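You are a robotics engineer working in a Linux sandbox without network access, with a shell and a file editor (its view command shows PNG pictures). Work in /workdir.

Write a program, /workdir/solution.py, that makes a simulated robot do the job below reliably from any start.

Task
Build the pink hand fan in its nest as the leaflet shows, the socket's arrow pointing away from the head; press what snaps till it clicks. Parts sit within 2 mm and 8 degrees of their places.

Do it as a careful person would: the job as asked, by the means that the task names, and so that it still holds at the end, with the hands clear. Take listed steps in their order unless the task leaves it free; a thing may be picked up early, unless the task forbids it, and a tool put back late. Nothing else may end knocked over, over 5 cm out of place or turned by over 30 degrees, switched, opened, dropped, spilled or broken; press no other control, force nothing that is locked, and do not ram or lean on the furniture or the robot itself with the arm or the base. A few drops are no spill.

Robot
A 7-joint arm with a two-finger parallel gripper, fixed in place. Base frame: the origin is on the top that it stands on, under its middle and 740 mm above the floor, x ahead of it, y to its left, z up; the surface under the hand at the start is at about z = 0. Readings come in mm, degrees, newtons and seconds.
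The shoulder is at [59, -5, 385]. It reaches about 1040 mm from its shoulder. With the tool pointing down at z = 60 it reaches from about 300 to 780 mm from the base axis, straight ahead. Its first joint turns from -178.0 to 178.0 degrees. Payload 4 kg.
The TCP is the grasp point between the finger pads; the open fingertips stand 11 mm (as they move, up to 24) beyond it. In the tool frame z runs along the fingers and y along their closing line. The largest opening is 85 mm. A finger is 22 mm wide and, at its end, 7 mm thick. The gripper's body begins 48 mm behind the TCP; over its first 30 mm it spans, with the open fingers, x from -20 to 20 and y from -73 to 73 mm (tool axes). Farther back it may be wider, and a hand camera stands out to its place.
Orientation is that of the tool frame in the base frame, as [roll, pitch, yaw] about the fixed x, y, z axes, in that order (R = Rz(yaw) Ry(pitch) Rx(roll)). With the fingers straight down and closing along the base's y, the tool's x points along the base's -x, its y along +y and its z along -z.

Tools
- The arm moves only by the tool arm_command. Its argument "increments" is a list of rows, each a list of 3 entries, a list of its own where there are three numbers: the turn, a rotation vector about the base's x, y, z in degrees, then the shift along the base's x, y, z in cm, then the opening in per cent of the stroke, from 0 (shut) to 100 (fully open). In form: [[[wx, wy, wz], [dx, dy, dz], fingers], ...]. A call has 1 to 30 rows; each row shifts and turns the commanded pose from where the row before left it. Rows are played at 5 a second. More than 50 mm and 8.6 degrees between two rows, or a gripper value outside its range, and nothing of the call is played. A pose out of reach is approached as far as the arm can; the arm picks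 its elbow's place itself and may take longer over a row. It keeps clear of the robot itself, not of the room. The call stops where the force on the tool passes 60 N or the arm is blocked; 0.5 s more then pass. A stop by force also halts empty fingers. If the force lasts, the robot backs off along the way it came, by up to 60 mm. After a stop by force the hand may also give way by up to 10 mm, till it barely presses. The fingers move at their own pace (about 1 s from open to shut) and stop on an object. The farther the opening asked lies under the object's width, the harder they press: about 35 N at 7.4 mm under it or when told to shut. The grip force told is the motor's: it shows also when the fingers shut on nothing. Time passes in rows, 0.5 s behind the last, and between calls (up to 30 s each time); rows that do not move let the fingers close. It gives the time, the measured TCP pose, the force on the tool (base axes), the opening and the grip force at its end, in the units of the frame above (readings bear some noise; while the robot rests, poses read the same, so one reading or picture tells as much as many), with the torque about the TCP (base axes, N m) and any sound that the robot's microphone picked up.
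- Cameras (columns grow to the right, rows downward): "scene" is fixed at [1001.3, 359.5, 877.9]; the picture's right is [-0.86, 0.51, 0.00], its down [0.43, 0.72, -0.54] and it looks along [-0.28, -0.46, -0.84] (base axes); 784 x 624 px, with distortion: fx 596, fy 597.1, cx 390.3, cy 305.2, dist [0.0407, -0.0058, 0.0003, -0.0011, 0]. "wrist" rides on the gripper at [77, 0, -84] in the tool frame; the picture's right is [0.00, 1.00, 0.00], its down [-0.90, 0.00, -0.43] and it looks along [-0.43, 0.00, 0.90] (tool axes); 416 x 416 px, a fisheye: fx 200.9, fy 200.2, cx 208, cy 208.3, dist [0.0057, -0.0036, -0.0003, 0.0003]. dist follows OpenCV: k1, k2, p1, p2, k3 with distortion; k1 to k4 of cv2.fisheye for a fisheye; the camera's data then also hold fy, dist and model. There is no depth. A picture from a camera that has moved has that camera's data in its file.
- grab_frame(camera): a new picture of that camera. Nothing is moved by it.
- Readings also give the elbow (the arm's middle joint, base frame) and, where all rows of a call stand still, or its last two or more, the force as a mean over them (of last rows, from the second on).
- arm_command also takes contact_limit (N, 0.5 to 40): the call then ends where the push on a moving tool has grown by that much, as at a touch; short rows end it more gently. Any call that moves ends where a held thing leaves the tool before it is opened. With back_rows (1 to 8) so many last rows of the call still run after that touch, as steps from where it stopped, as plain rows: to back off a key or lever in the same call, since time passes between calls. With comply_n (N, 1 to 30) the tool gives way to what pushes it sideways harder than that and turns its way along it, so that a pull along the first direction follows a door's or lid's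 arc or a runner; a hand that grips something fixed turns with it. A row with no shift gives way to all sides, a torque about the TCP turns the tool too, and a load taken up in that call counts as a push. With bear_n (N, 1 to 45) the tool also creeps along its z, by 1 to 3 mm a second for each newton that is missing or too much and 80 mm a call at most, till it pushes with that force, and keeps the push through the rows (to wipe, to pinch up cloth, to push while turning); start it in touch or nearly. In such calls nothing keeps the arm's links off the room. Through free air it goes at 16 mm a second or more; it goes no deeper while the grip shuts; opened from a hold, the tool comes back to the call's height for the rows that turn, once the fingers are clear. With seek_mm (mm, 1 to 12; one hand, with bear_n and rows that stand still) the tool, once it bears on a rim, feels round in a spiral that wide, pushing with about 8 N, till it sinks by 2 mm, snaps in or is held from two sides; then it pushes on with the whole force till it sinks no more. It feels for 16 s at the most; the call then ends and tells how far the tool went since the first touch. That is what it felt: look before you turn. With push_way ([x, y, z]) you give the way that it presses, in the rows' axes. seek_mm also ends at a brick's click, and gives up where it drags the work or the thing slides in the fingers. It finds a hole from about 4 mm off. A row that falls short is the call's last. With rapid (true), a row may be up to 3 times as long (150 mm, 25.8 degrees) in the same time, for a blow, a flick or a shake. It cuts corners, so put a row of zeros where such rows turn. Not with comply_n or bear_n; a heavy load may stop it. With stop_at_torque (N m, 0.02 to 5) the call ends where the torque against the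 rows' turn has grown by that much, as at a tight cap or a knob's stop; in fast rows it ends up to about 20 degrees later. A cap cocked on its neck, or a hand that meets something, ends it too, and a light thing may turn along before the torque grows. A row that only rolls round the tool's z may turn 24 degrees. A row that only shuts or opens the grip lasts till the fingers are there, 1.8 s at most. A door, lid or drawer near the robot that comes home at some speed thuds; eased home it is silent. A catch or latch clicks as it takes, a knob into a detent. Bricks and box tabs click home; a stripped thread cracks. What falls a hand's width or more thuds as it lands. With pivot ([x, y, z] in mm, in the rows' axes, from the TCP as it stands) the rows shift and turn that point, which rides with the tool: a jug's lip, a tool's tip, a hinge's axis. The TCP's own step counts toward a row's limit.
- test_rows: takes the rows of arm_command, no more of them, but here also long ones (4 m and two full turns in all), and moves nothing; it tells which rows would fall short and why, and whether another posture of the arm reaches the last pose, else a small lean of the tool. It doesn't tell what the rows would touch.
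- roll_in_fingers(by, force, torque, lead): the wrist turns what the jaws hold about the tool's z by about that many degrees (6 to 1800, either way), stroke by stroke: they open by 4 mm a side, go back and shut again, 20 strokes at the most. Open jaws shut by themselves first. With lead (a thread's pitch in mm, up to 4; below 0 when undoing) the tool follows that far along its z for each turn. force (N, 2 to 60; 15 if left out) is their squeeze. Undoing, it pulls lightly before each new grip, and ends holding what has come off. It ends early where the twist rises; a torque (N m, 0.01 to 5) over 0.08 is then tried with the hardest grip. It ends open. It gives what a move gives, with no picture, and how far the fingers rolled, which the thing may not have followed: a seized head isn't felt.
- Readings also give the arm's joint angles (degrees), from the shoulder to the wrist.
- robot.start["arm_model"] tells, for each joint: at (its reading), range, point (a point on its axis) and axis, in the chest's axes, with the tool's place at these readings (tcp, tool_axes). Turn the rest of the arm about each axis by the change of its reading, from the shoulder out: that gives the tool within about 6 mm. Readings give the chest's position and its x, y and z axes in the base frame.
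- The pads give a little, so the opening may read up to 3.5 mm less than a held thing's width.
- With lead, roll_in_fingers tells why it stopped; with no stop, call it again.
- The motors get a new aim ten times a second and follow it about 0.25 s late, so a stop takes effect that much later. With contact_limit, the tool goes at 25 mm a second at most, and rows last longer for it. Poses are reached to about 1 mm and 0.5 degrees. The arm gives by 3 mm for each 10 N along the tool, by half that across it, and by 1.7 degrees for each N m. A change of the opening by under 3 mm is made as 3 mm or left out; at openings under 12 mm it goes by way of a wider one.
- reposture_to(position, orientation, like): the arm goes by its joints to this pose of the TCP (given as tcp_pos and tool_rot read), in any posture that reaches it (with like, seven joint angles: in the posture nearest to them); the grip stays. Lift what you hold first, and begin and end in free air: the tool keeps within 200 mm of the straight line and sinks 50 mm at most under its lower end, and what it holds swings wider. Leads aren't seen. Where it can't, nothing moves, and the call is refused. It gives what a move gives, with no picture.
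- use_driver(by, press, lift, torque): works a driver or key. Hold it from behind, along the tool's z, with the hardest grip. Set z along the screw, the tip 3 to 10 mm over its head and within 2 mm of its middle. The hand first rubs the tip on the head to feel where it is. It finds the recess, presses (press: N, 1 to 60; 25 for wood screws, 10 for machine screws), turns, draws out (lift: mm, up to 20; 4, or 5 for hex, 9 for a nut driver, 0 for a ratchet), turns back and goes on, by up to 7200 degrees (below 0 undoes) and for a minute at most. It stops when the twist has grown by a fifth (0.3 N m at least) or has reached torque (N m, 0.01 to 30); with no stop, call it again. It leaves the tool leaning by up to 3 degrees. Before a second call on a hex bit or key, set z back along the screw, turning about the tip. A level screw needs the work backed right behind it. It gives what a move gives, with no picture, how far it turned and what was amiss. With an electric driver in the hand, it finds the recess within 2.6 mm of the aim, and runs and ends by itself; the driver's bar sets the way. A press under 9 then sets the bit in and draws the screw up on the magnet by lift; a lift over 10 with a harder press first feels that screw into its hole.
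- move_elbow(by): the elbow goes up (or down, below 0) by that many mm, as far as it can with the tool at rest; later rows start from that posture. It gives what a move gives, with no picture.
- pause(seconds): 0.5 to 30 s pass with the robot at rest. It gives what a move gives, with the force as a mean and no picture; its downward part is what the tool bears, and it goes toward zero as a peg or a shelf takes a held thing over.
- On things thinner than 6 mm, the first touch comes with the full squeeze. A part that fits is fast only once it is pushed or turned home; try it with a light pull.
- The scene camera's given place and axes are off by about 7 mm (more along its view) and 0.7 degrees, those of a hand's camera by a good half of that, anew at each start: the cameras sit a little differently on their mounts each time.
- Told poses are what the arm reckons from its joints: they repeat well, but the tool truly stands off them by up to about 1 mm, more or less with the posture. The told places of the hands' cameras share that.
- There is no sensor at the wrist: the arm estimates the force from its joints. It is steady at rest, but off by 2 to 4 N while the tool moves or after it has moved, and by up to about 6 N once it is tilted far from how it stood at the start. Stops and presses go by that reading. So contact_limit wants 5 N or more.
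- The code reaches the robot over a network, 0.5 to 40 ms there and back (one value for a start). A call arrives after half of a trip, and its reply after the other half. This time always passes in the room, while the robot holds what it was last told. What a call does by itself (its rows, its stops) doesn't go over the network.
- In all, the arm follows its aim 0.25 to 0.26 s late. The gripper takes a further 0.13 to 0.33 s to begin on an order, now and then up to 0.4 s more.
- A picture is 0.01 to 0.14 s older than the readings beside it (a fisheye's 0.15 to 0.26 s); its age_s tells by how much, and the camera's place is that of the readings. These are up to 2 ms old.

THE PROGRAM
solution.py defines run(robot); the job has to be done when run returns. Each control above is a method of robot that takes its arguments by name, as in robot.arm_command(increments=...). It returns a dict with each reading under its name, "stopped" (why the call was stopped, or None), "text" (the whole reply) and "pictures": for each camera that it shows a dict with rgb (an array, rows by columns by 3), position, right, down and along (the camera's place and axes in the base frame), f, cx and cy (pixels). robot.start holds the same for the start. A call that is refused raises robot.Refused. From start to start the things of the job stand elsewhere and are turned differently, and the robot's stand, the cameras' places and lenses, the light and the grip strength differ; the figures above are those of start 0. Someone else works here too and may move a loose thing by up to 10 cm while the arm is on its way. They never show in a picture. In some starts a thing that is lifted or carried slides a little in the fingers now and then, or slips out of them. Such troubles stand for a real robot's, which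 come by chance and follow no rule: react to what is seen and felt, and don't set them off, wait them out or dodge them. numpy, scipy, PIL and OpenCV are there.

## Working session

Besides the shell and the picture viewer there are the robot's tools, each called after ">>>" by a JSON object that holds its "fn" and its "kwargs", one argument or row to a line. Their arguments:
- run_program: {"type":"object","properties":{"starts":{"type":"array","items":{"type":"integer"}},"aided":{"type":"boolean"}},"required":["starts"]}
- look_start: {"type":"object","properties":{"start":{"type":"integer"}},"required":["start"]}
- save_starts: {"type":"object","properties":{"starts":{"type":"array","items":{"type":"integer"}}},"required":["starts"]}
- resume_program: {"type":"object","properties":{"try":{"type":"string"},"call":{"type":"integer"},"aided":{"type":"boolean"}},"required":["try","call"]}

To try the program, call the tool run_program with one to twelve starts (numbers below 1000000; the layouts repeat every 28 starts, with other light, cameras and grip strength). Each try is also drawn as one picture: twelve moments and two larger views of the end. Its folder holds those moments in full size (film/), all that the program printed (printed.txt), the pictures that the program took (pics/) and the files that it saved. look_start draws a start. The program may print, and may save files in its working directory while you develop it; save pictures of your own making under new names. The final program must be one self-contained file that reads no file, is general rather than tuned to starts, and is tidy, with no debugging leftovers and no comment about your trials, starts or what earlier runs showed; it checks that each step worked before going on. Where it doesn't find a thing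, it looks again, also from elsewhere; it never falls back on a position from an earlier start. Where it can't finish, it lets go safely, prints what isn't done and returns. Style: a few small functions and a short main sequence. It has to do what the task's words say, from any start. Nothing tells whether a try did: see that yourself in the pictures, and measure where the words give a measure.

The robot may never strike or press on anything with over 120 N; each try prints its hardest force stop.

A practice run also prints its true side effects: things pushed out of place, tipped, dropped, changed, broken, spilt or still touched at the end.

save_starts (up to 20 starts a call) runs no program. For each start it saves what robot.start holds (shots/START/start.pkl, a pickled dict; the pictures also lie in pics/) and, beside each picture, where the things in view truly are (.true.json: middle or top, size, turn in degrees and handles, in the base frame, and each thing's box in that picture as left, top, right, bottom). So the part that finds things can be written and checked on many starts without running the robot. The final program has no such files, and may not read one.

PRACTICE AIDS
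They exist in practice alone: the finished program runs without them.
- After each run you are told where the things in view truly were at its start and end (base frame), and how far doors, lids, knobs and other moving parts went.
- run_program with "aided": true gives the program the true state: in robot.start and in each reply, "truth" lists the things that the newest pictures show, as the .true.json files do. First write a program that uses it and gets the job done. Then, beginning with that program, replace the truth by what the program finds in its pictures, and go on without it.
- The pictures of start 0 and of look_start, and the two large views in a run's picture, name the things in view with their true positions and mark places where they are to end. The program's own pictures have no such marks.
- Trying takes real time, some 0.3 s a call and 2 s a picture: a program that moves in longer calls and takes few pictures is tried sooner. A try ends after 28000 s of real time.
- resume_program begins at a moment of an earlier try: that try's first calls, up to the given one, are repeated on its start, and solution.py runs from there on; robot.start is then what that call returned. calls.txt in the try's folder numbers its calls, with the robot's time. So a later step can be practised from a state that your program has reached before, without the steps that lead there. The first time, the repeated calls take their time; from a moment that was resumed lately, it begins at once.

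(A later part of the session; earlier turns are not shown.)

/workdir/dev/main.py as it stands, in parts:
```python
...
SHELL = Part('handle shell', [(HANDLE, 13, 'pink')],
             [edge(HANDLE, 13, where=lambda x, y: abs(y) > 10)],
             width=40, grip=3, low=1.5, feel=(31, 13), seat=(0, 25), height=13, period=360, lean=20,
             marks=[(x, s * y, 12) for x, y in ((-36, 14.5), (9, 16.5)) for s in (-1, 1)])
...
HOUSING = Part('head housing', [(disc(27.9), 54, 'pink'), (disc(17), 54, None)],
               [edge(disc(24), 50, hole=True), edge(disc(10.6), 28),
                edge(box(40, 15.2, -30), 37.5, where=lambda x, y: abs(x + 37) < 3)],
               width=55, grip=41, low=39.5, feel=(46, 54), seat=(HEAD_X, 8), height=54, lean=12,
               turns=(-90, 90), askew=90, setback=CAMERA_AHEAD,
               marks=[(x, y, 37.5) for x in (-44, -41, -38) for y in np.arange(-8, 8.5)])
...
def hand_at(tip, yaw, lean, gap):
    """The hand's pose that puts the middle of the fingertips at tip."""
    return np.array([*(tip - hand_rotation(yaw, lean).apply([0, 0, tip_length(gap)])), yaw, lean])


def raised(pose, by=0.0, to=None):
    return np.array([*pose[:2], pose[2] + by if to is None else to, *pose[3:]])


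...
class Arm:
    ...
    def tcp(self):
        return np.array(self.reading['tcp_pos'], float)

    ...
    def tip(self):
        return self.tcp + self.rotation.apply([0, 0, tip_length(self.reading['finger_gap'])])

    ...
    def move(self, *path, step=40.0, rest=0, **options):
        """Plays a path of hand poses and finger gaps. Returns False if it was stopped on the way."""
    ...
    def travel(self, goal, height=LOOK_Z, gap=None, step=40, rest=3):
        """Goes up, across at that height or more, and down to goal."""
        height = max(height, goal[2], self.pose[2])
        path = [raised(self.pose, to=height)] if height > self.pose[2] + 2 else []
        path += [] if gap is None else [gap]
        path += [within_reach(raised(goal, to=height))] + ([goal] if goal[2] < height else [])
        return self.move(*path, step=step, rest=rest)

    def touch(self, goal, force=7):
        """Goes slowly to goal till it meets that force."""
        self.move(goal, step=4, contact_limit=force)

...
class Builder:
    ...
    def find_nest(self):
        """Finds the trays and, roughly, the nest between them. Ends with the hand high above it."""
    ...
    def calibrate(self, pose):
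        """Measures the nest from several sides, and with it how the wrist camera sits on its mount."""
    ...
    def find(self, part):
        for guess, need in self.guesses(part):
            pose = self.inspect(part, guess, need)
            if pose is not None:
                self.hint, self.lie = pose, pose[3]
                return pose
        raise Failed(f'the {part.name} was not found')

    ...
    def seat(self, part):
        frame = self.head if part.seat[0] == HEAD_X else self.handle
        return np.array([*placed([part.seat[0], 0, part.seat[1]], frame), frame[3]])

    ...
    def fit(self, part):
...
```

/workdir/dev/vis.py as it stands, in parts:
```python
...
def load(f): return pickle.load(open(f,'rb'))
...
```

```bash
cd /workdir; sed -n 420,900p dev/main.py; cat dev/dbg.py; cat dev/ed.py
```

```text
def find_trays(view):
    """The middles of the blue trays."""
    points = grid((400, 0), TRAY_FLOOR, 750, 4)
    blue = cv2.morphologyEx(np.uint8(view.colours(points) == 'tray'), cv2.MORPH_OPEN, np.ones((3, 3)))
    blobs = cv2.findContours(blue, cv2.RETR_EXTERNAL, cv2.CHAIN_APPROX_SIMPLE)[0]
    boxes = [cv2.minAreaRect(blob) for blob in blobs if 20000 < 16 * cv2.contourArea(blob) < 80000]
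    return [points[0, 0, :2] + 4 * np.array(middle) for middle, size, _ in boxes if 4 * max(size) < 310]


# ---------------------------------------------------------------- moving

def bearing(point):
    return np.degrees(np.arctan2(point[1] - SHOULDER[1], point[0] - SHOULDER[0]))


def reachable(pose, margin=0):
    wrist = pose[:3] - hand_rotation(*pose[3:]).apply([0, 0, WRIST_TO_TCP])
    return WRIST_RANGE[0] + margin < np.linalg.norm(wrist - SHOULDER) < WRIST_RANGE[1] - margin


def within_reach(pose, margin=0):
    """The nearest hand pose on the same bearing that the arm reaches."""
    pose = np.array(pose, float)
    step = turned([-5 if np.linalg.norm(pose[:2]) > 500 else 5, 0], bearing(pose))
    for _ in range(60):
        if not reachable(pose, margin):
            pose[:2] += step
    return pose


def hand_at(tip, yaw, lean, gap):
    """The hand's pose that puts the middle of the fingertips at tip."""
    return np.array([*(tip - hand_rotation(yaw, lean).apply([0, 0, tip_length(gap)])), yaw, lean])


def raised(pose, by=0.0, to=None):
    return np.array([*pose[:2], pose[2] + by if to is None else to, *pose[3:]])


def hand_for(pose, hold):
    """The hand's pose that puts a part at pose; hold is the hand's pose in the part's frame."""
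    return np.array([*placed(hold[:3], pose), pose[3] + hold[3], hold[4]])


def stance(part, poses, turns, most_lean, setback=0.0):
    """The least leaning hold with which the hand reaches a part at all those poses, or None."""
    def twist(turn):
        return max(abs(wrap(pose[3] + turn - bearing(pose))) for pose in poses)

    def cost(option):
        askew = abs(wrap(option[0], 180)) * (2.5 if part.period else 0.02)
        return abs(option[1]) + askew + 40 * (abs(option[0]) > 90) + 0.002 * twist(option[0])

    turns = [turn + half for turn in turns for half in (0, 180) if twist(turn + half) <= 175]
    for turn, lean in sorted(product(turns, range(-most_lean, most_lean + 1, 2)), key=cost):
        height = max(part.grip, part.low + 11 * abs(np.sin(np.radians(lean)))) if lean else part.grip
        hold = hand_at(turned([-setback, 0, height], turn), turn, lean, part.width)
        if all(reachable(raised(hand_for(pose, hold), up)) for pose in poses for up in (0, 100)):
            return hold


def any_stance(part, pose, setback=0.0):
    hold = stance(part, [pose], range(-part.askew, part.askew + 1, 5), 32, setback)
    if hold is None:
        raise Failed(f'the {part.name} is out of reach')
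    return hold


class Arm:
    """Moves the hand through poses. It keeps track of what the arm was last told, as rows are relative."""

    def __init__(self, robot):
        self.robot, self.reading = robot, robot.start
        self.gap = robot.start['finger_gap']
        self.mount, self.gains, self.clicks = np.zeros(6), None, 0
        self.resync()

    @property
    def tcp(self):
        return np.array(self.reading['tcp_pos'], float)

    @property
    def rotation(self):
        return Rot.from_euler('xyz', self.reading['tool_rot'], degrees=True)

    @property
    def tip(self):
        return self.tcp + self.rotation.apply([0, 0, tip_length(self.reading['finger_gap'])])

    def resync(self):
        self.aim, self.aim_rotation, self.moves = self.tcp, self.rotation, 1
        _, lean, yaw = self.reading['tool_rot']
        wrist = bearing(self.tcp) + self.reading['joint angles'][6]
        self.pose = np.array([*self.tcp, wrist + wrap(yaw - wrist), lean])

    def rows_to(self, goal, step):
        goal = np.array(goal, float)
        goal[3] = bearing(goal) + wrap(goal[3] - bearing(goal))
        way = goal - self.pose
        count = int(np.ceil(max(np.linalg.norm(way[:3]) / step, np.linalg.norm(way[3:]) / 7.5, 1)))
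        for pose in np.linspace(self.pose, goal, count + 1)[1:]:
            rotation = hand_rotation(*pose[3:])
            turn = (rotation * self.aim_rotation.inv()).as_rotvec(degrees=True)
            yield [turn.tolist(), ((pose[:3] - self.aim) / 10).tolist(), self.opening]
            self.aim, self.aim_rotation = pose[:3], rotation
        self.pose = goal

    @property
    def opening(self):
        return float(np.clip(100 * self.gap / STROKE, 0, 100))

    def move(self, *path, step=40.0, rest=0, **options):
        """Plays a path of hand poses and finger gaps. Returns False if it was stopped on the way."""
        rows, still = [], [[0, 0, 0], [0, 0, 0]]
        for item in path:
            if np.ndim(item):
                rows += self.rows_to(item, step)
            else:
                self.gap = item
                rows.append(still + [self.opening])
        rows += [still + [self.opening]] * rest
        for i in range(0, len(rows), 30):
            self.reading = self.robot.arm_command(increments=rows[i:i + 30], **options)
            self.clicks += 'snap' in self.reading['text'].partition('heard')[2]
            if self.reading['stopped'] or 'out of reach' in self.reading['text']:
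                self.resync()
                return False
        if not options and any(np.ndim(item) for item in path):
            self.moves = min(self.moves + 1, 6)
            self.aim = self.aim + (self.tcp - self.aim) / self.moves
            slip = (self.rotation * self.aim_rotation.inv()).as_rotvec()
            self.aim_rotation = Rot.from_rotvec(slip / self.moves) * self.aim_rotation
        return True

    def travel(self, goal, height=LOOK_Z, gap=None, step=40, rest=3):
        """Goes up, across at that height or more, and down to goal."""
        height = max(height, goal[2], self.pose[2])
        path = [raised(self.pose, to=height)] if height > self.pose[2] + 2 else []
        path += [] if gap is None else [gap]
        path += [within_reach(raised(goal, to=height))] + ([goal] if goal[2] < height else [])
        return self.move(*path, step=step, rest=rest)

    def touch(self, goal, force=7):
        """Goes slowly to goal till it meets that force."""
        self.move(goal, step=4, contact_limit=force)

    def push(self, force):
        """Pushes down on what the hand touches. It aims a little inwards, as the arm gives outwards."""
        give = 0.8 * force + 6
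        self.touch(self.pose + [*turned([-0.2 * give, 0], bearing(self.pose)), -give, 0, 0], force)

    def seek(self, force):
        """Feels round for the seat with what the hand holds, and pushes it in."""
        self.move(rest=3, bear_n=force, seek_mm=3, push_way=[0, 0, -1])
        self.resync()

    def swing_to(self, point):
        """Goes high above a point, with little twisting of the wrist."""
        twist = np.clip(self.pose[3] - bearing(self.pose), -165, 165)
        self.move(within_reach([*point[:2], HIGH_Z, bearing(point) + twist, 0], margin=30))

    def unwind(self, yaw):
        """Takes the posture with the elbow up and the wrist least twisted."""
        turn = bearing(self.tcp)
        self.reading = self.robot.reposture_to(position=self.tcp.tolist(), orientation=[180, 0, wrap(yaw)],
                                               like=[turn, 40, 0, 80, 0, 60, wrap(yaw - turn)])
        self.resync()

    def look(self):
        view = View(self.robot.grab_frame(camera='wrist')['pictures']['wrist'], self.reading, self.mount, self.gains)
        self.gains = view.gains
        return view

    def look_at(self, point, yaw, z=LOOK_Z, lean=0, setback=CAMERA_AHEAD):
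        """A picture with open fingers from above point, or from as near to there as the arm gets."""
        goal = within_reach([*(point[:2] - turned([setback, 0], yaw)), z, yaw, lean])
        if not self.travel(goal, gap=STROKE):
            raise Failed('the hand was stopped on its way: ' + str(self.reading['stopped']))
        return self.look()


# ---------------------------------------------------------------- the job

class Builder:
    def __init__(self, robot):
        self.robot, self.arm = robot, Arm(robot)
        self.trays, self.overviews = [], []
        self.nest = self.handle = self.head = None   # the frames in which the seats are given
        self.lie = 0.0                               # the yaw of the last part found
        self.hint = None                             # where the present part was last known to be
        self.level = 0.0                             # the error in the heights that the hand feels at the nest

    def find_nest(self):
        """Finds the trays and, roughly, the nest between them. Ends with the hand high above it."""
        arm, picture = self.arm, self.robot.start['pictures']['scene']
        arm.move(raised(arm.pose, to=max(HIGH_Z, arm.pose[2])))
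        for place in ((380, 0), (380, -200), (380, 200), None):
            scene = View(picture)
            self.trays = find_trays(scene)
            if len(self.trays) == 2:
                score, pose = match(scene, NEST, np.mean(self.trays, 0), 250, 3)
                note('nest', self.trays, score, pose)
                if score > 0.4:
                    arm.swing_to(pose)
                    arm.unwind(pose[3])
                    return pose
            if place:
                arm.swing_to(place)
                picture = self.robot.grab_frame(camera='scene')['pictures']['scene']
        raise Failed('the nest and its trays were not found')

    def calibrate(self, pose):
        """Measures the nest from several sides, and with it how the wrist camera sits on its mount."""
        arm, views = self.arm, []
        for x, turn, z, lean in ((70, 0, 135, 0), (130, 0, 90, 0), (70, -70, 90, 0), (90, 45, 90, 0), (90, 0, 90, 20)):
            yaw = pose[3] + turn * np.sign(wrap(pose[3] - bearing(pose)))
            views.append(arm.look_at(placed([x, 0, 0], pose), yaw, z, lean))
            if len(views) == 1:
                pose = refine(views, NEST, match(views[0], NEST, pose, 40, 1.5)[1], (0, 1, 2, 3), reaches=(10, 6, 3))[0]
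                pose[2] = 0
        self.nest, arm.mount, share = refine(views, NEST, pose, mount=arm.mount, reaches=(12, 8, 5, 3, 2, 1.5))
        note('calibrated', self.nest, arm.mount, share)
        if share < 0.5:
            raise Failed('the nest could not be measured')
        self.handle = self.head = self.nest
        self.lie = self.nest[3]

    def survey(self, z, turn):
        places = sorted([*self.trays, self.nest[:2]], key=lambda p: -turned(p, -self.nest[3])[0])
        yaw = self.nest[3] - turn * np.sign(wrap(self.nest[3] - bearing(self.nest)))
        self.overviews = [self.arm.look_at(place, yaw, z, setback=65) for place in places]

    def inspect(self, part, guess, need):
        """Looks closely at the place where a part should be. Returns its pose, or None."""
        for _ in range(3):
            guess = np.array([*guess[:2], TRAY_FLOOR, self.lie + wrap(guess[3] - self.lie, 180) * bool(part.period)])
            try:
                turn, lean = any_stance(part, guess, part.setback)[3:]
                view = self.arm.look_at(guess, guess[3] + turn, LOOK_Z + 10 * (part is HOUSING), lean,
                                        part.setback - 24 * np.sin(np.radians(lean)))
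            except Failed as trouble:
                note('odd', trouble)
                return None
            quality, pose = locate(view, part, guess, 35, self.lie)
            note('fit', part.name, quality, pose)
            if quality < need:
                return None
            if np.linalg.norm(pose[:2] - guess[:2]) < 15:
                return pose
            guess = pose

    def guesses(self, part):
        """Places to look for a part, each with how well it has to show there. Takes new overviews as needed."""
        if self.hint is not None:
            yield self.hint, 0.47
        yield from ((pose, 0.47) for pose in candidates(self.overviews, part, 0.42))
        for z, turn, need in ((150, 0, 0.47), (190, 25, 0.35)):
            self.survey(z, turn)
            yield from ((pose, need) for pose in candidates(self.overviews, part, need - 0.08))

    def find(self, part):
        for guess, need in self.guesses(part):
            pose = self.inspect(part, guess, need)
            if pose is not None:
                self.hint, self.lie = pose, pose[3]
                return pose
        raise Failed(f'the {part.name} was not found')

    def grasp(self, part, pose, hold, room=12, deeper=0.0):
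        """Grips a part, as much deeper than planned as the fingers get, and returns the hold that it truly has."""
        arm, hand = self.arm, hand_for(pose, hold)
        deeper = 8 if part.ledge and not hold[4] else deeper
        arm.travel(raised(hand, part.height - part.grip + 6), gap=part.width + room, rest=0)
        arm.touch(raised(hand, -deeper), 6 if deeper else 8)
        if arm.tcp[2] < hand[2] + 2:
            arm.move(0, rest=1)
            note('grasp', part.name, arm.tcp - hand[:3], arm.reading['finger_gap'], arm.reading['ft_force'])
            if abs(arm.reading['finger_gap'] - part.width) < (4 if part.period and wrap(hold[3], 180) else 2.5):
                return hold + [*turned(turned(arm.tcp - hand[:3], -hand[3]) * [1, 0, 1], hold[3]), 0, 0]
        note('odd grasp', part.name, arm.tcp - hand[:3], arm.reading['finger_gap'])
        arm.move(part.width + room, raised(arm.pose, to=max(LOOK_Z, arm.pose[2] + 20)))
        raise Missed(f'the {part.name} could not be gripped')

    def holds(self, part):
        return self.arm.gap == 0 and self.arm.reading['finger_gap'] > part.width - 4

    def clearance(self, part, start, goal):
        """The height at which a part passes over the loose parts and what is built on its way."""
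        way = np.linspace(start[:2], goal[:2], 30)
        passed = [other for other in STEPS[:STEPS.index(part)]
                  if np.linalg.norm(way - self.seat(other)[:2], axis=1).min() < radius(other) + radius(part) + 10]
        return 7 + max([LOOSE_TOP] + [other.seat[1] + other.height for other in passed])

    def carry(self, part, hold, place):
        """Carries the held part to above a place, or lets it down where it is if it can't get there."""
        arm, hand = self.arm, hand_for(place, hold)
        top = self.clearance(part, arm.tip, hand) + hold[2] + 11 * abs(np.sin(np.radians(hold[4])))
        top = max(top, arm.pose[2] + 15)
        arrived = arm.move(raised(arm.pose, 12), raised(arm.pose, to=top), step=15) and arm.travel(raised(hand, to=top), top, step=25)
        note('carried', part.name, arm.reading['stopped'], arm.reading['finger_gap'])
        if not arrived or not self.holds(part):
            self.hint = np.array([*arm.tip, arm.pose[3] - hold[3]])
            if self.holds(part):
                arm.touch(raised(arm.pose, to=hold[2] - 3), 6)
                self.let_go()
            raise Missed(f'the {part.name} was lost on its way')

    def let_go(self):
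        arm = self.arm
        arm.move(arm.reading['finger_gap'] + 4, rest=1)
        arm.move(raised(arm.pose, 12), raised(arm.pose, 30), step=12)

    def set_down(self, part, hold, place):
        self.carry(part, hold, place)
        self.hint = place
        self.arm.touch(raised(hand_for(place, hold), -6), 6)
        self.let_go()

    def free_place(self, part):
        """A place near the nest with room around it, where the hand can stand upright."""
        ground = 'tray' if part is BOARD else 'table'   # the board has the table's colour
        points = grid(self.nest, TRAY_FLOOR * (ground == 'tray'), 240, 2)
        free = self.arm.look_at(self.nest, self.nest[3], 150, setback=65).colours(points) == ground
        free = cv2.medianBlur(np.uint8(np.pad(free[2:-2, 2:-2], 2)), 3)
        room = 2 * cv2.distanceTransform(free, cv2.DIST_L2, 5)
        value = np.minimum(room, part.width / 2 + 30) - 0.1 * np.linalg.norm(points[..., :2] - self.nest[:2], axis=-1)
        out = np.linalg.norm(points[..., :2] - SHOULDER[:2], axis=-1)
        value[(out > WRIST_RANGE[1] - 25) | (out < WRIST_RANGE[0] + 35)] = -999
        best = np.unravel_index(value.argmax(), value.shape)
        note('free place', turned(points[best] - self.nest[:3], -self.nest[3]), room[best])
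        return np.array([*points[best], self.nest[3]])

    def fetch(self, part, pose):
        """Brings a part that lies awkwardly to a place where it can be taken for fitting."""
        place, hold = self.free_place(part), any_stance(part, pose)
        if part.askew == 90 and not part.marks:
            place[3] = pose[3]
        self.set_down(part, self.grasp(part, pose, hold), place)

    def seat(self, part):
        frame = self.head if part.seat[0] == HEAD_X else self.handle
        return np.array([*placed([part.seat[0], 0, part.seat[1]], frame), frame[3]])

    def insert(self, part, hand):
        """Lowers the held part into its seat, feeling for it if need be. Returns whether it went in."""
        arm, clicks = self.arm, self.arm.clicks

        def stuck():
            return self.holds(part) and arm.clicks == clicks and arm.tcp[2] > hand[2] + (3.2 if part.snaps else 1.5)

        arm.touch(raised(hand, part.slide or -8))
        note('touch', part.name, turned(arm.tcp - hand[:3], -self.nest[3]) - [0, 0, part.slide])
        if stuck() and arm.reading['stopped']:
            arm.seek(22 if part.firm else 12)
            note('odd sought', part.name, turned(arm.tcp - hand[:3], -self.nest[3]))
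        if part.firm and self.holds(part) and arm.clicks == clicks and not stuck():
            arm.push(25)
            note('push', part.name, turned(arm.tcp - hand[:3], -self.nest[3]), arm.clicks > clicks)
        return not stuck() or (part.slide and arm.tcp[2] < hand[2] + part.slide + 1.5)

    def press(self, part, force):
        """Presses on the part in its seat with the fingertips. Returns how far it stands above its place."""
        arm, (gap, height) = self.arm, part.feel or (0, part.height)
        hand = hand_at(self.seat(part)[:3] + [0, 0, height], arm.pose[3], 0, gap)
        arm.travel(raised(hand, 15), hand[2] + 15, gap)
        arm.touch(raised(hand, -8))
        if arm.tcp[2] < hand[2] + 5:
            arm.push(force)
        proud = arm.tcp[2] - hand[2] - self.level
        note('pressed', part.name, proud)
        arm.move(raised(arm.pose, 20)) or arm.move(raised(arm.pose, 20))
        return proud

    def align(self, part):
        """Measures how the shell or the housing sits, as the parts that follow go into it."""
        seat = self.seat(part)
        view = self.arm.look_at(seat, seat[3], LOOK_Z + 10 * (part is HOUSING), setback=max(part.setback, 20))
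        pose, _, share = refine([view], part, seat, (0, 1, 3) if part.period else (0, 1), reaches=(3, 2, 1.5))
        note('check', part.name, turned(pose - seat, -seat[3]), share)
        if share > 0.6 and np.linalg.norm(pose[:2] - seat[:2]) < 2.5:
            frame = np.array([*(pose[:2] - turned([part.seat[0], 0], pose[3])), 0, pose[3]])
            self.handle, self.head = (frame, self.head) if part is SHELL else (self.handle, frame)

    def try_to_fit(self, part):
        """Takes a part to its seat. Returns whether it is home; if not, it lies ready for another try."""
        pose, seat, clicks = self.find(part), self.seat(part), self.arm.clicks
        hold = stance(part, [pose, seat], part.turns, part.lean)
        if hold is None:
            self.fetch(part, pose)
            return False
        hold = self.grasp(part, pose, hold)
        self.carry(part, hold, seat)
        hook(self, part, hold, seat)
        if not self.insert(part, hand_for(seat, hold)):
            note('odd put back', part.name)
            self.set_down(part, hold, pose)
            return False
        self.let_go()
        if part.snaps and self.arm.clicks > clicks:
            return True
        proud = self.press(part, 35 if part.snaps else 10)
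        if self.arm.clicks > clicks if part.snaps else abs(proud) < 2.2:
            self.level += proud * (part is SHELL)
            return True
        note('odd take out', part.name)
        proud = max(proud, 0)
        self.set_down(part, self.grasp(part, seat + [0, 0, proud + part.slide, 0], hold, 8, proud), pose)
        return False

    def fit(self, part):
        self.hint = None
        for _ in range(8):
            try:
                if self.try_to_fit(part):
                    if part in (SHELL, HOUSING):
                        self.align(part)
                    return
            except Missed as trouble:
                print(f'Trying again, as {trouble}.')
        raise Failed(f'the {part.name} would not go home')


def run(robot):
    builder, todo = Builder(robot), list(STEPS)
    try:
        builder.calibrate(builder.find_nest())
        while todo:
            builder.fit(todo[0])
            todo.pop(0)
        print('The fan is built.')
    except (Failed, robot.Refused) as trouble:
        print(f'Not done, as {trouble}. Still to fit: ' + ', '.join(part.name for part in todo))
    builder.arm.move(raised(builder.arm.pose, to=200))

import time as _time, pickle as _pickle, traceback as _tb
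_LOG=[]; _ROBOT=[None]; _T0=_time.process_time()
def _fmt(a):
    if isinstance(a,Part): return a.name
    if isinstance(a,View): return '<view>'
    if isinstance(a,(float,np.floating)): return f'{a:.2f}'
    if isinstance(a,(np.ndarray,list,tuple)):
        try: return '['+' '.join(f'{v:.1f}' if abs(v)>=100 else f'{v:.2f}' for v in np.ravel(np.array(a,float)))+']'
        except Exception: return str(a)
    return str(a)
_LINES=[]
def note(*a):
    r=_ROBOT[0]; _LINES.append(f'{r.n if r else 0:4d} '+' '.join(_fmt(x) for x in a))
    if r is None: print(_LINES[-1])
    else: r.log.append(('note',r.n,[x.name if isinstance(x,Part) else None if isinstance(x,View) else str(x) if isinstance(x,Exception) else x for x in a]))
class _Spy:
    def __init__(s,robot): s._r=robot; s.start=robot.start; s.Refused=robot.Refused; s.n=0; s.log=[]
    def __getattr__(s,name):
        f=getattr(s._r,name)
        def call(**k):
            out=f(**k); s.n+=1
            s.log.append((name,s.n,k,{a:b for a,b in out.items() if a!='pictures'}))
            t=out['text']; st=out['stopped']
            if st and 'by as much as was asked' not in st: note('STOP',st[:200])
            if 'heard' in t: note('HEARD',t.partition('heard')[2].split('\n')[0][:60])
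            if 'out of reach' in t: note('REACH')
            return out
        return call
_run=run
def run(robot):
    r=_ROBOT[0]=_Spy(robot)
    try: _run(r)
    except Exception: print(_tb.format_exc()[-900:])
    finally:
        _LINES.append(f'cpu {_time.process_time()-_T0:.0f}')
        open('log.txt','w').write('\n'.join(_LINES)+'\n'); _pickle.dump(r.log,open('log.pkl','wb'))
def hook(*a): pass

s=open('dev/main.py').read()
def rep(a,b):
    global s
    assert s.count(a)>=1,a
    s=s.replace(a,b)
def between(a,b,new):
    global s
    i=s.index(a); j=s.index(b,i); s=s[:i]+new+s[j:]
import atexit
def done(): open('dev/main.py','w').write(s)
```

```bash
cd /workdir; cat dev/tr.py; cat dev/summ.py; grep -n -i "motor" runs/027_start1/log.txt | head -30; ls runs/027_start1 | head -20
```

```text
import sys,pickle,numpy as np
run,name,a,b=sys.argv[1],sys.argv[2],int(sys.argv[3]),int(sys.argv[4])
for l in pickle.load(open(f'runs/{run}/log.pkl','rb')):
    if a<=l[1]<=b and l[0]!='note':
        r=l[3]; t=r.get('truth') or []; t=t['things'] if isinstance(t,dict) else t
        t=[x for x in t if name in x['name']]
        k=l[2]; rows=k.get('increments',[])
        print(l[1],l[0][:4],len(rows),k.get('contact_limit',''),r.get('tcp_pos',''),r.get('tool_rot',['','',''])[1:],'g',r.get('finger_gap'),'F',r.get('ft_force'),*[(x['centre'],x['yaw'],x.get('tilt')) for x in t[:1]],(r['stopped'] or '')[:40],r['text'].partition('heard')[2][:12].strip())
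import sys,pickle,glob,re,numpy as np
sys.path.insert(0,'dev')
for d in sorted(glob.glob(f'runs/{sys.argv[1]}*')):
    try: L=open(d+'/log.txt').read().split('\n')
    except Exception as e: print(d,'no log'); continue
    out=[]
    for l in L:
        w=l.split()
        if len(w)<2: continue
        nums=[float(x) for x in re.findall(r'-?\d+\.\d+',l)]
        k=w[1]; show=False
        if k in('STOP','REACH','lost','odd'): show=True
        if k=='HEARD' and 'snap' not in l: show=True
        if k=='fit' and nums[0]<.56: show=True
        if k=='match' and nums[0]<.55: show=True
        if k=='touch' and nums[2]>2.3: show=True
        if k=='push' and (nums[2]>1.4 or 'False' in l): show=True
        if k=='check' and (max(abs(nums[0])-(2 if 'block' in l else 0),abs(nums[1]))>1.6 or nums[-1]<.5): show=True
        if k=='grasp' and abs(nums[2])>(3 if 'ring' in l else 1.6): show=True
        if k=='pressed' and abs(nums[0])>1.0: show=True
        if k=='calibrated' and nums[-1]<.93: show=True
        if show: out.append(l.strip())
    n=sum(' grasp ' in l for l in L); print('==',d,'grasps',n,L[-2],open(d+'/printed.txt').read().strip()[:70]); print('\n'.join('   '+o for o in out[:int(sys.argv[2]) if len(sys.argv)>2 else 14]))
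49: 145 candidate motor 0.95 [717.6 287.2 4.00 0.00]
50: 145 candidate motor 0.58 [573.8 -221.2 0.00 0.00]
51: 147 fit motor 0.88 [717.3 287.3 4.00 65.91]
52: 150 grasp motor [-0.13 -0.50 -0.55] 16.10 [-2.10 -0.40 2.10]
53: 152 carried motor None 15.60
54: 184 touch motor [0.15 -0.30 -0.10]
55: 189 pressed motor -2.02
calls.txt
film
film.png
log.pkl
log.txt
pics
printed.txt
solution.py
```

```bash
cd /workdir; python dev/tr.py 027_start1 motor 147 153; echo ...; python dev/tr.py 027_start1 motor 180 192; python - <<'E'
import pickle
L=pickle.load(open('runs/027_start1/log.pkl','rb'))
for l in L:
    if l[0]!='note' and l[1] in (184,185,186): print(l[1],l[2],l[3]['text'][:900]); print([ (x['name'],x) for x in (l[3]['truth']['things'] if isinstance(l[3]['truth'],dict) else l[3]['truth']) if 'motor' in x['name'] or 'housing' in x['name']])
E
```

```text
147 grab 0   ['', ''] g None F None ([717.0, 287.0, 19.0], 66.0, 0)  
148 arm_ 4  [719.2, 288.1, 65.2] [-0.1, 65.8] g 27.6 F [-1.6, 0.1, 1.8] ([717.0, 287.0, 19.0], 66.0, 0)  
149 arm_ 5 8 [717.2, 286.7, 44.9] [0.0, 65.8] g 27.6 F [-2.0, -1.2, 1.2] ([717.0, 287.0, 19.0], 66.0, 0)  
150 arm_ 2  [717.2, 286.8, 45.2] [0.0, 65.8] g 16.1 F [-2.1, -0.4, 2.1] ([717.0, 287.0, 19.0], 66.0, 1)  
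151 arm_ 5  [717.2, 286.8, 109.5] [0.0, 65.8] g 16.1 F [0.1, 0.0, -0.7] ([717.0, 287.0, 83.0], 66.0, 1)  
152 arm_ 14  [616.3, 32.5, 109.7] [-0.1, 89.5] g 15.6 F [-2.0, 0.5, 0.6] ([616.0, 34.0, 83.0], 99.0, 3)  
153 arm_ 4  [615.6, 31.1, 79.4] [-0.1, 90.0] g 15.6 F [-2.3, 0.1, -0.2] ([615.0, 32.0, 53.0], 100.0, 3)  
...
180 arm_ 4  [615.9, 32.6, 80.1] [0.0, 90.0] g 15.6 F [-1.4, -0.4, 0.4] ([615.0, 34.0, 53.0], 100.0, 3)  
181 arm_ 3 5 [615.8, 32.5, 71.1] [0.0, 90.0] g 15.6 F [-2.0, -0.3, 0.8] ([615.0, 34.0, 44.0], 100.0, 3)  
182 arm_ 1  [614.6, 32.6, 79.8] [-0.1, 90.0] g 15.6 F [-2.3, -0.9, 0.5] ([614.0, 34.0, 53.0], 100.0, 3)  
183 arm_ 4  [616.3, 33.0, 80.0] [-0.1, 90.0] g 15.6 F [-2.0, -0.1, 0.8] ([616.0, 34.0, 53.0], 100.0, 3)  
184 arm_ 3 7 [616.7, 32.9, 68.5] [0.0, 90.0] g 15.6 F [-1.6, 0.9, 1.9] ([616.0, 34.0, 42.0], 100.0, 3)  
185 arm_ 2  [616.7, 32.9, 68.5] [-0.1, 90.0] g 18.9 F [-2.0, 0.9, 2.0] ([616.0, 33.0, 41.0], 100.0, 1)  
186 arm_ 3  [616.2, 32.8, 98.4] [-0.1, 90.0] g 18.9 F [-0.9, -0.4, 0.4] ([616.0, 33.0, 71.0], 100.0, 1)  
187 arm_ 6  [616.9, 33.5, 93.6] [0.2, 90.0] g 0.0 F [-0.8, -0.6, 1.6] ([615.0, 39.0, 43.0], 112.0, 62)  
188 arm_ 6 7 [617.3, 33.7, 77.4] [0.2, 90.0] g 0.0 F [-1.7, 0.7, 1.5] ([615.0, 39.0, 43.0], 112.0, 64) stopped in row 6: the force on the tool  
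189 arm_ 4 10 [616.9, 33.1, 76.9] [0.0, 90.0] g 0.0 F [-1.3, -0.3, 1.6] ([615.0, 39.0, 43.0], 118.0, 67) stopped in row 4: the force on the tool  
190 arm_ 1  [616.1, 33.3, 96.9] [0.1, 89.7] g 0.0 F [-2.6, -0.1, 0.8] ([615.0, 39.0, 43.0], 117.0, 67)  
191 arm_ 10  [622.2, 233.3, 90.6] [0.2, 65.8] g 85.1 F [-0.9, 0.4, 0.1] ([615.0, 39.0, 43.0], 117.0, 67)  
192 grab 0   ['', ''] g None F None ([615.0, 39.0, 43.0], 117.0, 67)  
184 {'increments': [[[-0.01666665373366576, 2.5429311425413208e-05, -0.029139837014905315], [0.0016839489061226231, -0.004084510738136515, -0.37833333333333313], 0.0], [[0.0, 0.0, 0.0], [0.0, 0.0, -0.3766666666666666], 0.0], [[0.0, 0.0, 0.0], [0.0, 0.0, -0.3766666666666666], 0.0]], 'contact_limit': 7} time: 291.6
tcp_pos: [616.7, 32.9, 68.5]
tool_rot: [180.0, 0.0, 90.0]
ft_force: [-1.6, 0.9, 1.9]
moment: [-0.29, 0.02, 0.06]
finger_gap: 15.6
grasp_force: 39.2
joint angles: [-0.4, 57.1, -6.4, 82.2, 8.1, 41.2, 80.7]
elbow: [413.0, -8.0, 613.8]
joints allow a turn about the tool's z of: [300.0, -130.0]
chest position: [0.1, 0.1, 384.9]
chest axes: [[1.0, 0.0, 0.0], [0.0, 1.0, 0.0], [0.0, 0.0, 1.0]]
[('head housing', {'name': 'head housing', 'centre': [616.0, 24.0, 35.0], 'size': [75.0, 55.0, 54.0], 'yaw': 91.0, 'tilt': 0, 'foot_top_z': [8.0, 62.0]}), ('small motor', {'name': 'small motor', 'centre': [616.0, 34.0, 42.0], 'size': [16.0, 16.0, 29.0], 'yaw': 100.0, 'tilt': 3, 'foot_top_z': [27.0, 56.0]})]
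185 {'increments': [[[0, 0, 0], [0, 0, 0], 23.058823529411768], [[0, 0, 0], [0, 0, 0], 23.058823529411768]]} time: 292.7
tcp_pos: [616.7, 32.9, 68.5]
tool_rot: [180.0, -0.1, 90.0]
ft_force: [-2.0, 0.9, 2.0]
mean force: [-1.76, 0.88, 2.03]
moment: [-0.27, -0.04, 0.04]
finger_gap: 18.9
grasp_force: 0.0
joint angles: [-0.4, 57.1, -6.4, 82.2, 8.1, 41.1, 80.7]
elbow: [413.0, -8.0, 613.8]
joints allow a turn about the tool's z of: [300.0, -130.0]
chest position: [0.1, 0.1, 384.9]
chest axes: [[1.0, 0.0, 0.0], [0.0, 1.0, 0.0], [0.0, 0.0, 1.0]]
[('head housing', {'name': 'head housing', 'centre': [616.0, 24.0, 35.0], 'size': [75.0, 55.0, 54.0], 'yaw': 90.0, 'tilt': 1, 'foot_top_z': [8.0, 63.0]}), ('small motor', {'name': 'small motor', 'centre': [616.0, 33.0, 41.0], 'size': [16.0, 16.0, 29.0], 'yaw': 100.0, 'tilt': 1, 'foot_top_z': [26.0, 55.0]})]
186 {'increments': [[[0.0, 0.0, 0.0], [0.0, 0.0, 1.2], 23.058823529411768], [[0.0, 0.0, 0.0], [0.0, 0.0, 0.9], 23.058823529411768], [[0.0, 0.0, 0.0], [0.0, 0.0, 0.9], 23.058823529411768]]} time: 293.8
tcp_pos: [616.2, 32.8, 98.4]
tool_rot: [180.0, -0.1, 90.0]
ft_force: [-0.9, -0.4, 0.4]
moment: [0.1, -0.16, 0.02]
finger_gap: 18.9
grasp_force: 0.0
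joint angles: [-0.7, 54.0, -7.0, 82.2, 8.0, 44.2, 80.8]
elbow: [400.0, -9.0, 633.3]
joints allow a turn about the tool's z of: [300.0, -130.0]
chest position: [0.1, 0.1, 384.9]
chest axes: [[1.0, 0.0, 0.0], [0.0, 1.0, 0.0], [0.0, 0.0, 1.0]]
[('head housing', {'name': 'head housing', 'centre': [615.0, 24.0, 65.0], 'size': [75.0, 55.0, 54.0], 'yaw': 90.0, 'tilt': 1, 'foot_top_z': [38.0, 93.0]}), ('small motor', {'name': 'small motor', 'centre': [616.0, 33.0, 71.0], 'size': [16.0, 16.0, 29.0], 'yaw': 100.0, 'tilt': 1, 'foot_top_z': [56.0, 85.0]})]
```

```bash
cd /workdir; cat > dev/w1.py <<'E'
import pickle,glob,numpy as np
def things(r):
    t=r.get('truth') or []; return t['things'] if isinstance(t,dict) else t
for d in sorted(glob.glob('runs/0[12]*')):
    try: L=pickle.load(open(d+'/log.pkl','rb'))
    except Exception: continue
    calls={l[1]:l for l in L if l[0]!='note'}
    for l in L:
        if l[0]=='note' and len(l[2])>1 and l[2][0]=='touch' and l[2][1] in('motor','impeller'):
            n=l[1]
            for m in range(n+1,n+5):
                if m in calls and calls[m][0]=='arm_command' and calls[m][2]['increments'][0][2]>0:
                    r=calls[m][3]; r2=calls[m+1][3]
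                    h=lambda r:[(x['centre'][2],x['tilt']) for x in things(r) if 'housing' in x['name']]
                    print(d[5:],l[2][1],'z',r['tcp_pos'][2],'asked %.1f'%(calls[m][2]['increments'][0][2]*.85),'got',r['finger_gap'],'grip',r['grasp_force'],h(r),h(r2)); break
E
python dev/w1.py
```

```text
018_start0 motor z 95.2 asked 19.8 got 19.5 grip 0.1 [(35.0, 0)] [(35.0, 0)]
018_start0 impeller z 82.5 asked 17.5 got 17.2 grip 0.0 [(35.0, 0)] [(35.0, 0)]
019_start10 motor z 102.5 asked 19.8 got 19.7 grip 0.0 [(35.0, 0)] [(35.0, 0)]
019_start2 motor z 91.2 asked 19.8 got 17.6 grip 0.1 [(60.0, 12)] [(167.0, 11)]
019_start3 motor z 95.2 asked 19.8 got 18.8 grip 0.1 [(61.0, 1)] [(39.0, 8)]
019_start3 impeller z 112.2 asked 17.5 got 17.1 grip 0.0 [(35.0, 0)] [(35.0, 0)]
019_start5 motor z 101.8 asked 19.8 got 19.6 grip 0.1 [(35.0, 0)] [(35.0, 0)]
019_start8 motor z 94.2 asked 19.8 got 19.6 grip 0.1 [(35.0, 0)] [(35.0, 0)]
019_start8 impeller z 102.6 asked 17.5 got 17.2 grip 0.0 [(35.0, 0)] [(35.0, 0)]
019_start9 motor z 93.7 asked 19.8 got 19.6 grip 0.0 [(60.0, 0)] [(35.0, 0)]
020_start10 motor z 68.4 asked 20.1 got 19.7 grip 0.0 [(35.0, 0)] [(65.0, 0)]
020_start10 impeller z 72.3 asked 17.7 got 18.0 grip 0.2 [(35.0, 0)] [(35.0, 0)]
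020_start2 motor z 68.8 asked 20.0 got 19.5 grip 0.0 [(35.0, 0)] [(65.0, 0)]
020_start2 impeller z 72.2 asked 17.7 got 17.6 grip 1.3 [(35.0, 0)] [(35.0, 0)]
020_start3 motor z 68.5 asked 20.0 got 18.8 grip 0.0 [(35.0, 0)] [(66.0, 0)]
020_start3 impeller z 73.4 asked 17.7 got 17.9 grip 0.1 [(35.0, 0)] [(35.0, 0)]
020_start6 motor z 68.8 asked 20.0 got 18.5 grip 0.1 [(35.0, 0)] [(35.0, 0)]
020_start6 impeller z 72.1 asked 17.5 got 18.0 grip 0.6 [(35.0, 0)] [(35.0, 0)]
020_start7 motor z 68.9 asked 20.0 got 19.6 grip 0.1 [(35.0, 0)] [(66.0, 0)]
020_start7 impeller z 71.8 asked 17.6 got 18.0 grip 0.1 [(35.0, 0)] [(35.0, 0)]
020_start9 motor z 68.8 asked 20.1 got 19.6 grip 0.1 [(35.0, 0)] [(65.0, 0)]
020_start9 impeller z 72.0 asked 17.7 got 18.0 grip 0.6 [(35.0, 0)] [(35.0, 0)]
021_start1 motor z 68.1 asked 20.1 got 19.6 grip 0.1 [(35.0, 0)] [(65.0, 0)]
021_start1 impeller z 72.4 asked 17.6 got 17.9 grip 0.1 [(35.0, 0)] [(35.0, 0)]
021_start11 motor z 69.7 asked 20.0 got 19.5 grip 0.2 [(35.0, 0)] [(65.0, 0)]
021_start11 impeller z 72.4 asked 17.5 got 15.2 grip 0.2 [(35.0, 0)] [(35.0, 0)]
021_start12 motor z 68.3 asked 20.1 got 19.5 grip 0.1 [(35.0, 0)] [(65.0, 0)]
021_start12 impeller z 72.5 asked 17.6 got 17.1 grip 0.0 [(35.0, 0)] [(35.0, 0)]
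021_start13 motor z 68.7 asked 19.6 got 19.6 grip 0.0 [(35.0, 0)] [(35.0, 0)]
021_start13 impeller z 72.6 asked 17.6 got 18.0 grip 0.1 [(35.0, 0)] [(35.0, 0)]
021_start15 motor z 69.9 asked 20.1 got 19.7 grip 0.0 [(39.0, 8)] [(63.0, 8)]
021_start15 impeller z 92.9 asked 17.7 got 18.0 grip 0.2 [(35.0, 0)] [(35.0, 0)]
021_start16 motor z 69.4 asked 20.0 got 19.6 grip 0.0 [(35.0, 1)] [(65.0, 1)]
021_start16 impeller z 72.5 asked 17.6 got 16.8 grip 1.4 [(35.0, 0)] [(35.0, 0)]
021_start4 motor z 70.1 asked 20.1 got 19.5 grip 0.0 [(35.0, 0)] [(65.0, 0)]
021_start4 impeller z 72.4 asked 17.5 got 15.1 grip 0.8 [(35.0, 0)] [(35.0, 0)]
021_start5 motor z 66.9 asked 19.6 got 19.6 grip 0.1 [(35.0, 1)] [(35.0, 0)]
021_start5 impeller z 72.2 asked 17.6 got 18.0 grip 0.1 [(35.0, 0)] [(35.0, 0)]
021_start8 motor z 68.3 asked 20.0 got 19.6 grip 0.1 [(35.0, 0)] [(65.0, 0)]
021_start8 impeller z 72.5 asked 17.6 got 15.5 grip 0.5 [(35.0, 0)] [(35.0, 0)]
027_start1 motor z 68.5 asked 19.6 got 18.9 grip 0.0 [(35.0, 1)] [(65.0, 1)]
027_start14 motor z 69.5 asked 20.1 got 19.7 grip 0.0 [(35.0, 0)] [(35.0, 0)]
027_start14 impeller z 72.6 asked 17.7 got 18.0 grip 0.0 [(35.0, 0)] [(35.0, 0)]
027_start8 motor z 68.0 asked 20.0 got 19.6 grip 0.0 [(35.0, 0)] [(65.0, 0)]
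027_start8 impeller z 72.5 asked 17.6 got 17.6 grip 0.1 [(35.0, 0)] [(35.0, 0)]
```

```bash
cd /workdir; cat > dev/x3.py <<'E'

def _things(r):
    t=r.get('truth') or []; return t['things'] if isinstance(t,dict) else t
def _run(robot):
    b=Builder(robot); b.calibrate(b.find_nest()); arm=b.arm
    pose=b.find(HOUSING); print(pose)
    H=lambda:[(x['centre'],x['tilt']) for x in _things(arm.reading) if 'housing' in x['name']]
    for gap in (19.6,18.6,22):
      for depth in (9,11,13,14,15,16,17):
        hand=hand_at(pose[:3]+[0,0,54-depth],pose[3],0,16)
        arm.travel(raised(hand,22),hand[2]+22,15.5)
        arm.touch(hand,6); z=arm.tcp[2]-hand[2]; st=bool(arm.reading['stopped'])
        arm.move(gap,rest=1); g=arm.reading['finger_gap']
        arm.move(raised(arm.pose,6)); h=H()
        arm.move(raised(arm.pose,-6)); arm.move(15.5,rest=1)
        print(gap,depth,round(z,1),st,g,h)
E
cat dev/main.py dev/dbg.py dev/x3.py > solution.py
```

```text
(no output)
```

>>> {"fn": "run_program", "kwargs": {
  "starts": [0],
  "aided": true
}}

```text
start 0: the program ran to its end; ended at 210 s after 147 calls; force stops 0; side effects: none; picture: runs/028_start0/film.png
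truly, at the start (base frame, mm): ribbed handle shell middle [688.0, -318.0, 11.0], turned 93.0 degrees; charging socket block middle [693.0, -428.0, 14.0], turned 93.0 degrees; fan battery cell middle [514.0, -111.0, 9.0], turned 78.0 degrees; switch board middle [618.0, -277.0, 10.0], turned 93.0 degrees; head housing middle [778.0, 170.0, 31.0], turned 94.0 degrees; small motor middle [787.0, 266.0, 19.0], turned 94.0 degrees; front grille middle [649.0, 149.0, 8.0], turned 94.0 degrees; cell clip middle [621.0, -347.0, 11.0], turned 93.0 degrees; button cap middle [624.0, -416.0, 10.0], turned 93.0 degrees; loose impeller middle [723.0, 248.0, 12.0], turned 94.0 degrees; display cap middle [714.0, 156.0, 8.0], turned 94.0 degrees; front ring middle [640.0, 239.0, 9.0], turned 94.0 degrees; handle cover middle [556.0, -349.0, 13.0], turned 93.0 degrees; hand fan leaflet middle [341.0, -136.0, 133.0], turned 89.0 degrees; handle parts tray middle [624.0, -346.0, 7.0], turned 93.0 degrees
truly, at the end (base frame, mm): ribbed handle shell middle [688.0, -318.0, 11.0], turned 93.0 degrees; charging socket block middle [693.0, -428.0, 14.0], turned 93.0 degrees; fan battery cell middle [514.0, -111.0, 9.0], turned 78.0 degrees; switch board middle [618.0, -277.0, 10.0], turned 93.0 degrees; head housing middle [797.0, 171.0, 31.0], turned 96.0 degrees; small motor middle [787.0, 266.0, 19.0], turned 94.0 degrees; front grille middle [649.0, 149.0, 8.0], turned 94.0 degrees; cell clip middle [621.0, -347.0, 11.0], turned 93.0 degrees; button cap middle [624.0, -416.0, 10.0], turned 93.0 degrees; loose impeller middle [723.0, 249.0, 12.0], turned 94.0 degrees; display cap middle [714.0, 156.0, 8.0], turned 94.0 degrees; front ring middle [640.0, 239.0, 9.0], turned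 94.0 degrees; handle cover middle [556.0, -349.0, 13.0], turned 93.0 degrees; head parts tray middle [711.0, 198.0, 7.0], turned 94.0 degrees; boxed wrist strap middle [334.0, 246.0, 14.0], turned 90.0 degrees
[777.37680782 179.82030525   4.          94.34763389]
19.6 9 21.6 False 19.5 [([778.0, 170.0, 31.0], 0)]
19.6 11 -0.5 False 19.5 [([777.0, 170.0, 31.0], 0)]
19.6 13 -0.6 False 19.5 [([776.0, 170.0, 31.0], 0)]
19.6 14 0.4 False 19.5 [([776.0, 170.0, 31.0], 0)]
19.6 15 10.4 True 19.5 [([779.0, 171.0, 31.0], 0)]
19.6 16 15.7 True 20.1 [([784.0, 173.0, 31.0], 0)]
19.6 17 -0.8 False 20.1 [([795.0, 173.0, 31.0], 0)]
18.6 9 -0.5 False 18.8 [([796.0, 173.0, 31.0], 0)]
18.6 11 -0.1 False 18.8 [([796.0, 173.0, 31.0], 0)]
18.6 13 -0.8 False 18.8 [([796.0, 173.0, 31.0], 0)]
18.6 14 0.2 False 18.8 [([796.0, 173.0, 31.0], 0)]
18.6 15 -0.7 False 18.8 [([797.0, 173.0, 31.0], 0)]
18.6 16 0.5 False 18.8 [([797.0, 173.0, 31.0], 0)]
18.6 17 16.8 True 19.1 [([798.0, 173.0, 31.0], 0)]
22 9 -1.1 False 22.1 [([798.0, 172.0, 31.0], 0)]
22 11 -0.0 False 22.1 [([798.0, 172.0, 31.0], 0)]
22 13 -0.2 False 22.1 [([798.0, 172.0, 31.0], 0)]
22 14 -0.3 False 22.1 [([798.0, 172.0, 31.0], 0)]
22 15 -0.8 False 22.1 [([798.0, 172.0, 31.0], 0)]
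22 16 11.6 True 22.1 [([797.0, 171.0, 31.0], 0)]
22 17 -0.3 False 22.1 [([797.0, 171.0, 31.0], 0)]
```

```bash
cd /workdir; cat > dev/x3.py <<'E'

def _things(r):
    t=r.get('truth') or []; return t['things'] if isinstance(t,dict) else t
def _run(robot):
    b=Builder(robot); b.calibrate(b.find_nest()); arm=b.arm
    b.fit(SHELL); b.fit(HOUSING)
    pose=b.seat(HOUSING)
    H=lambda:[(x['centre'][2],x['tilt']) for x in _things(arm.reading) if 'housing' in x['name']]
    for gap in (19.6,18.6,22):
      out=[]
      for z in (53,51,50,49,48,47,46,45):
        hand=hand_at([*pose[:2],z],pose[3],0,16)
        if z==53: arm.travel(raised(hand,22),hand[2]+22,15.5)
        arm.touch(hand,6); dz=arm.tip[2]; st=bool(arm.reading['stopped'])
        arm.move(gap,rest=1); g=arm.reading['finger_gap']
        arm.move(raised(arm.pose,5)); h=H()
        arm.move(raised(arm.pose,-5)); arm.move(15.5,rest=1);arm.move(raised(arm.pose,5))
        out.append(f'{dz:.1f}{"!" if st else ""} g{g} {h[0]}')
      print(gap,'; '.join(out))
E
cat dev/main.py dev/dbg.py dev/x3.py > solution.py
```

```text
(no output)
```

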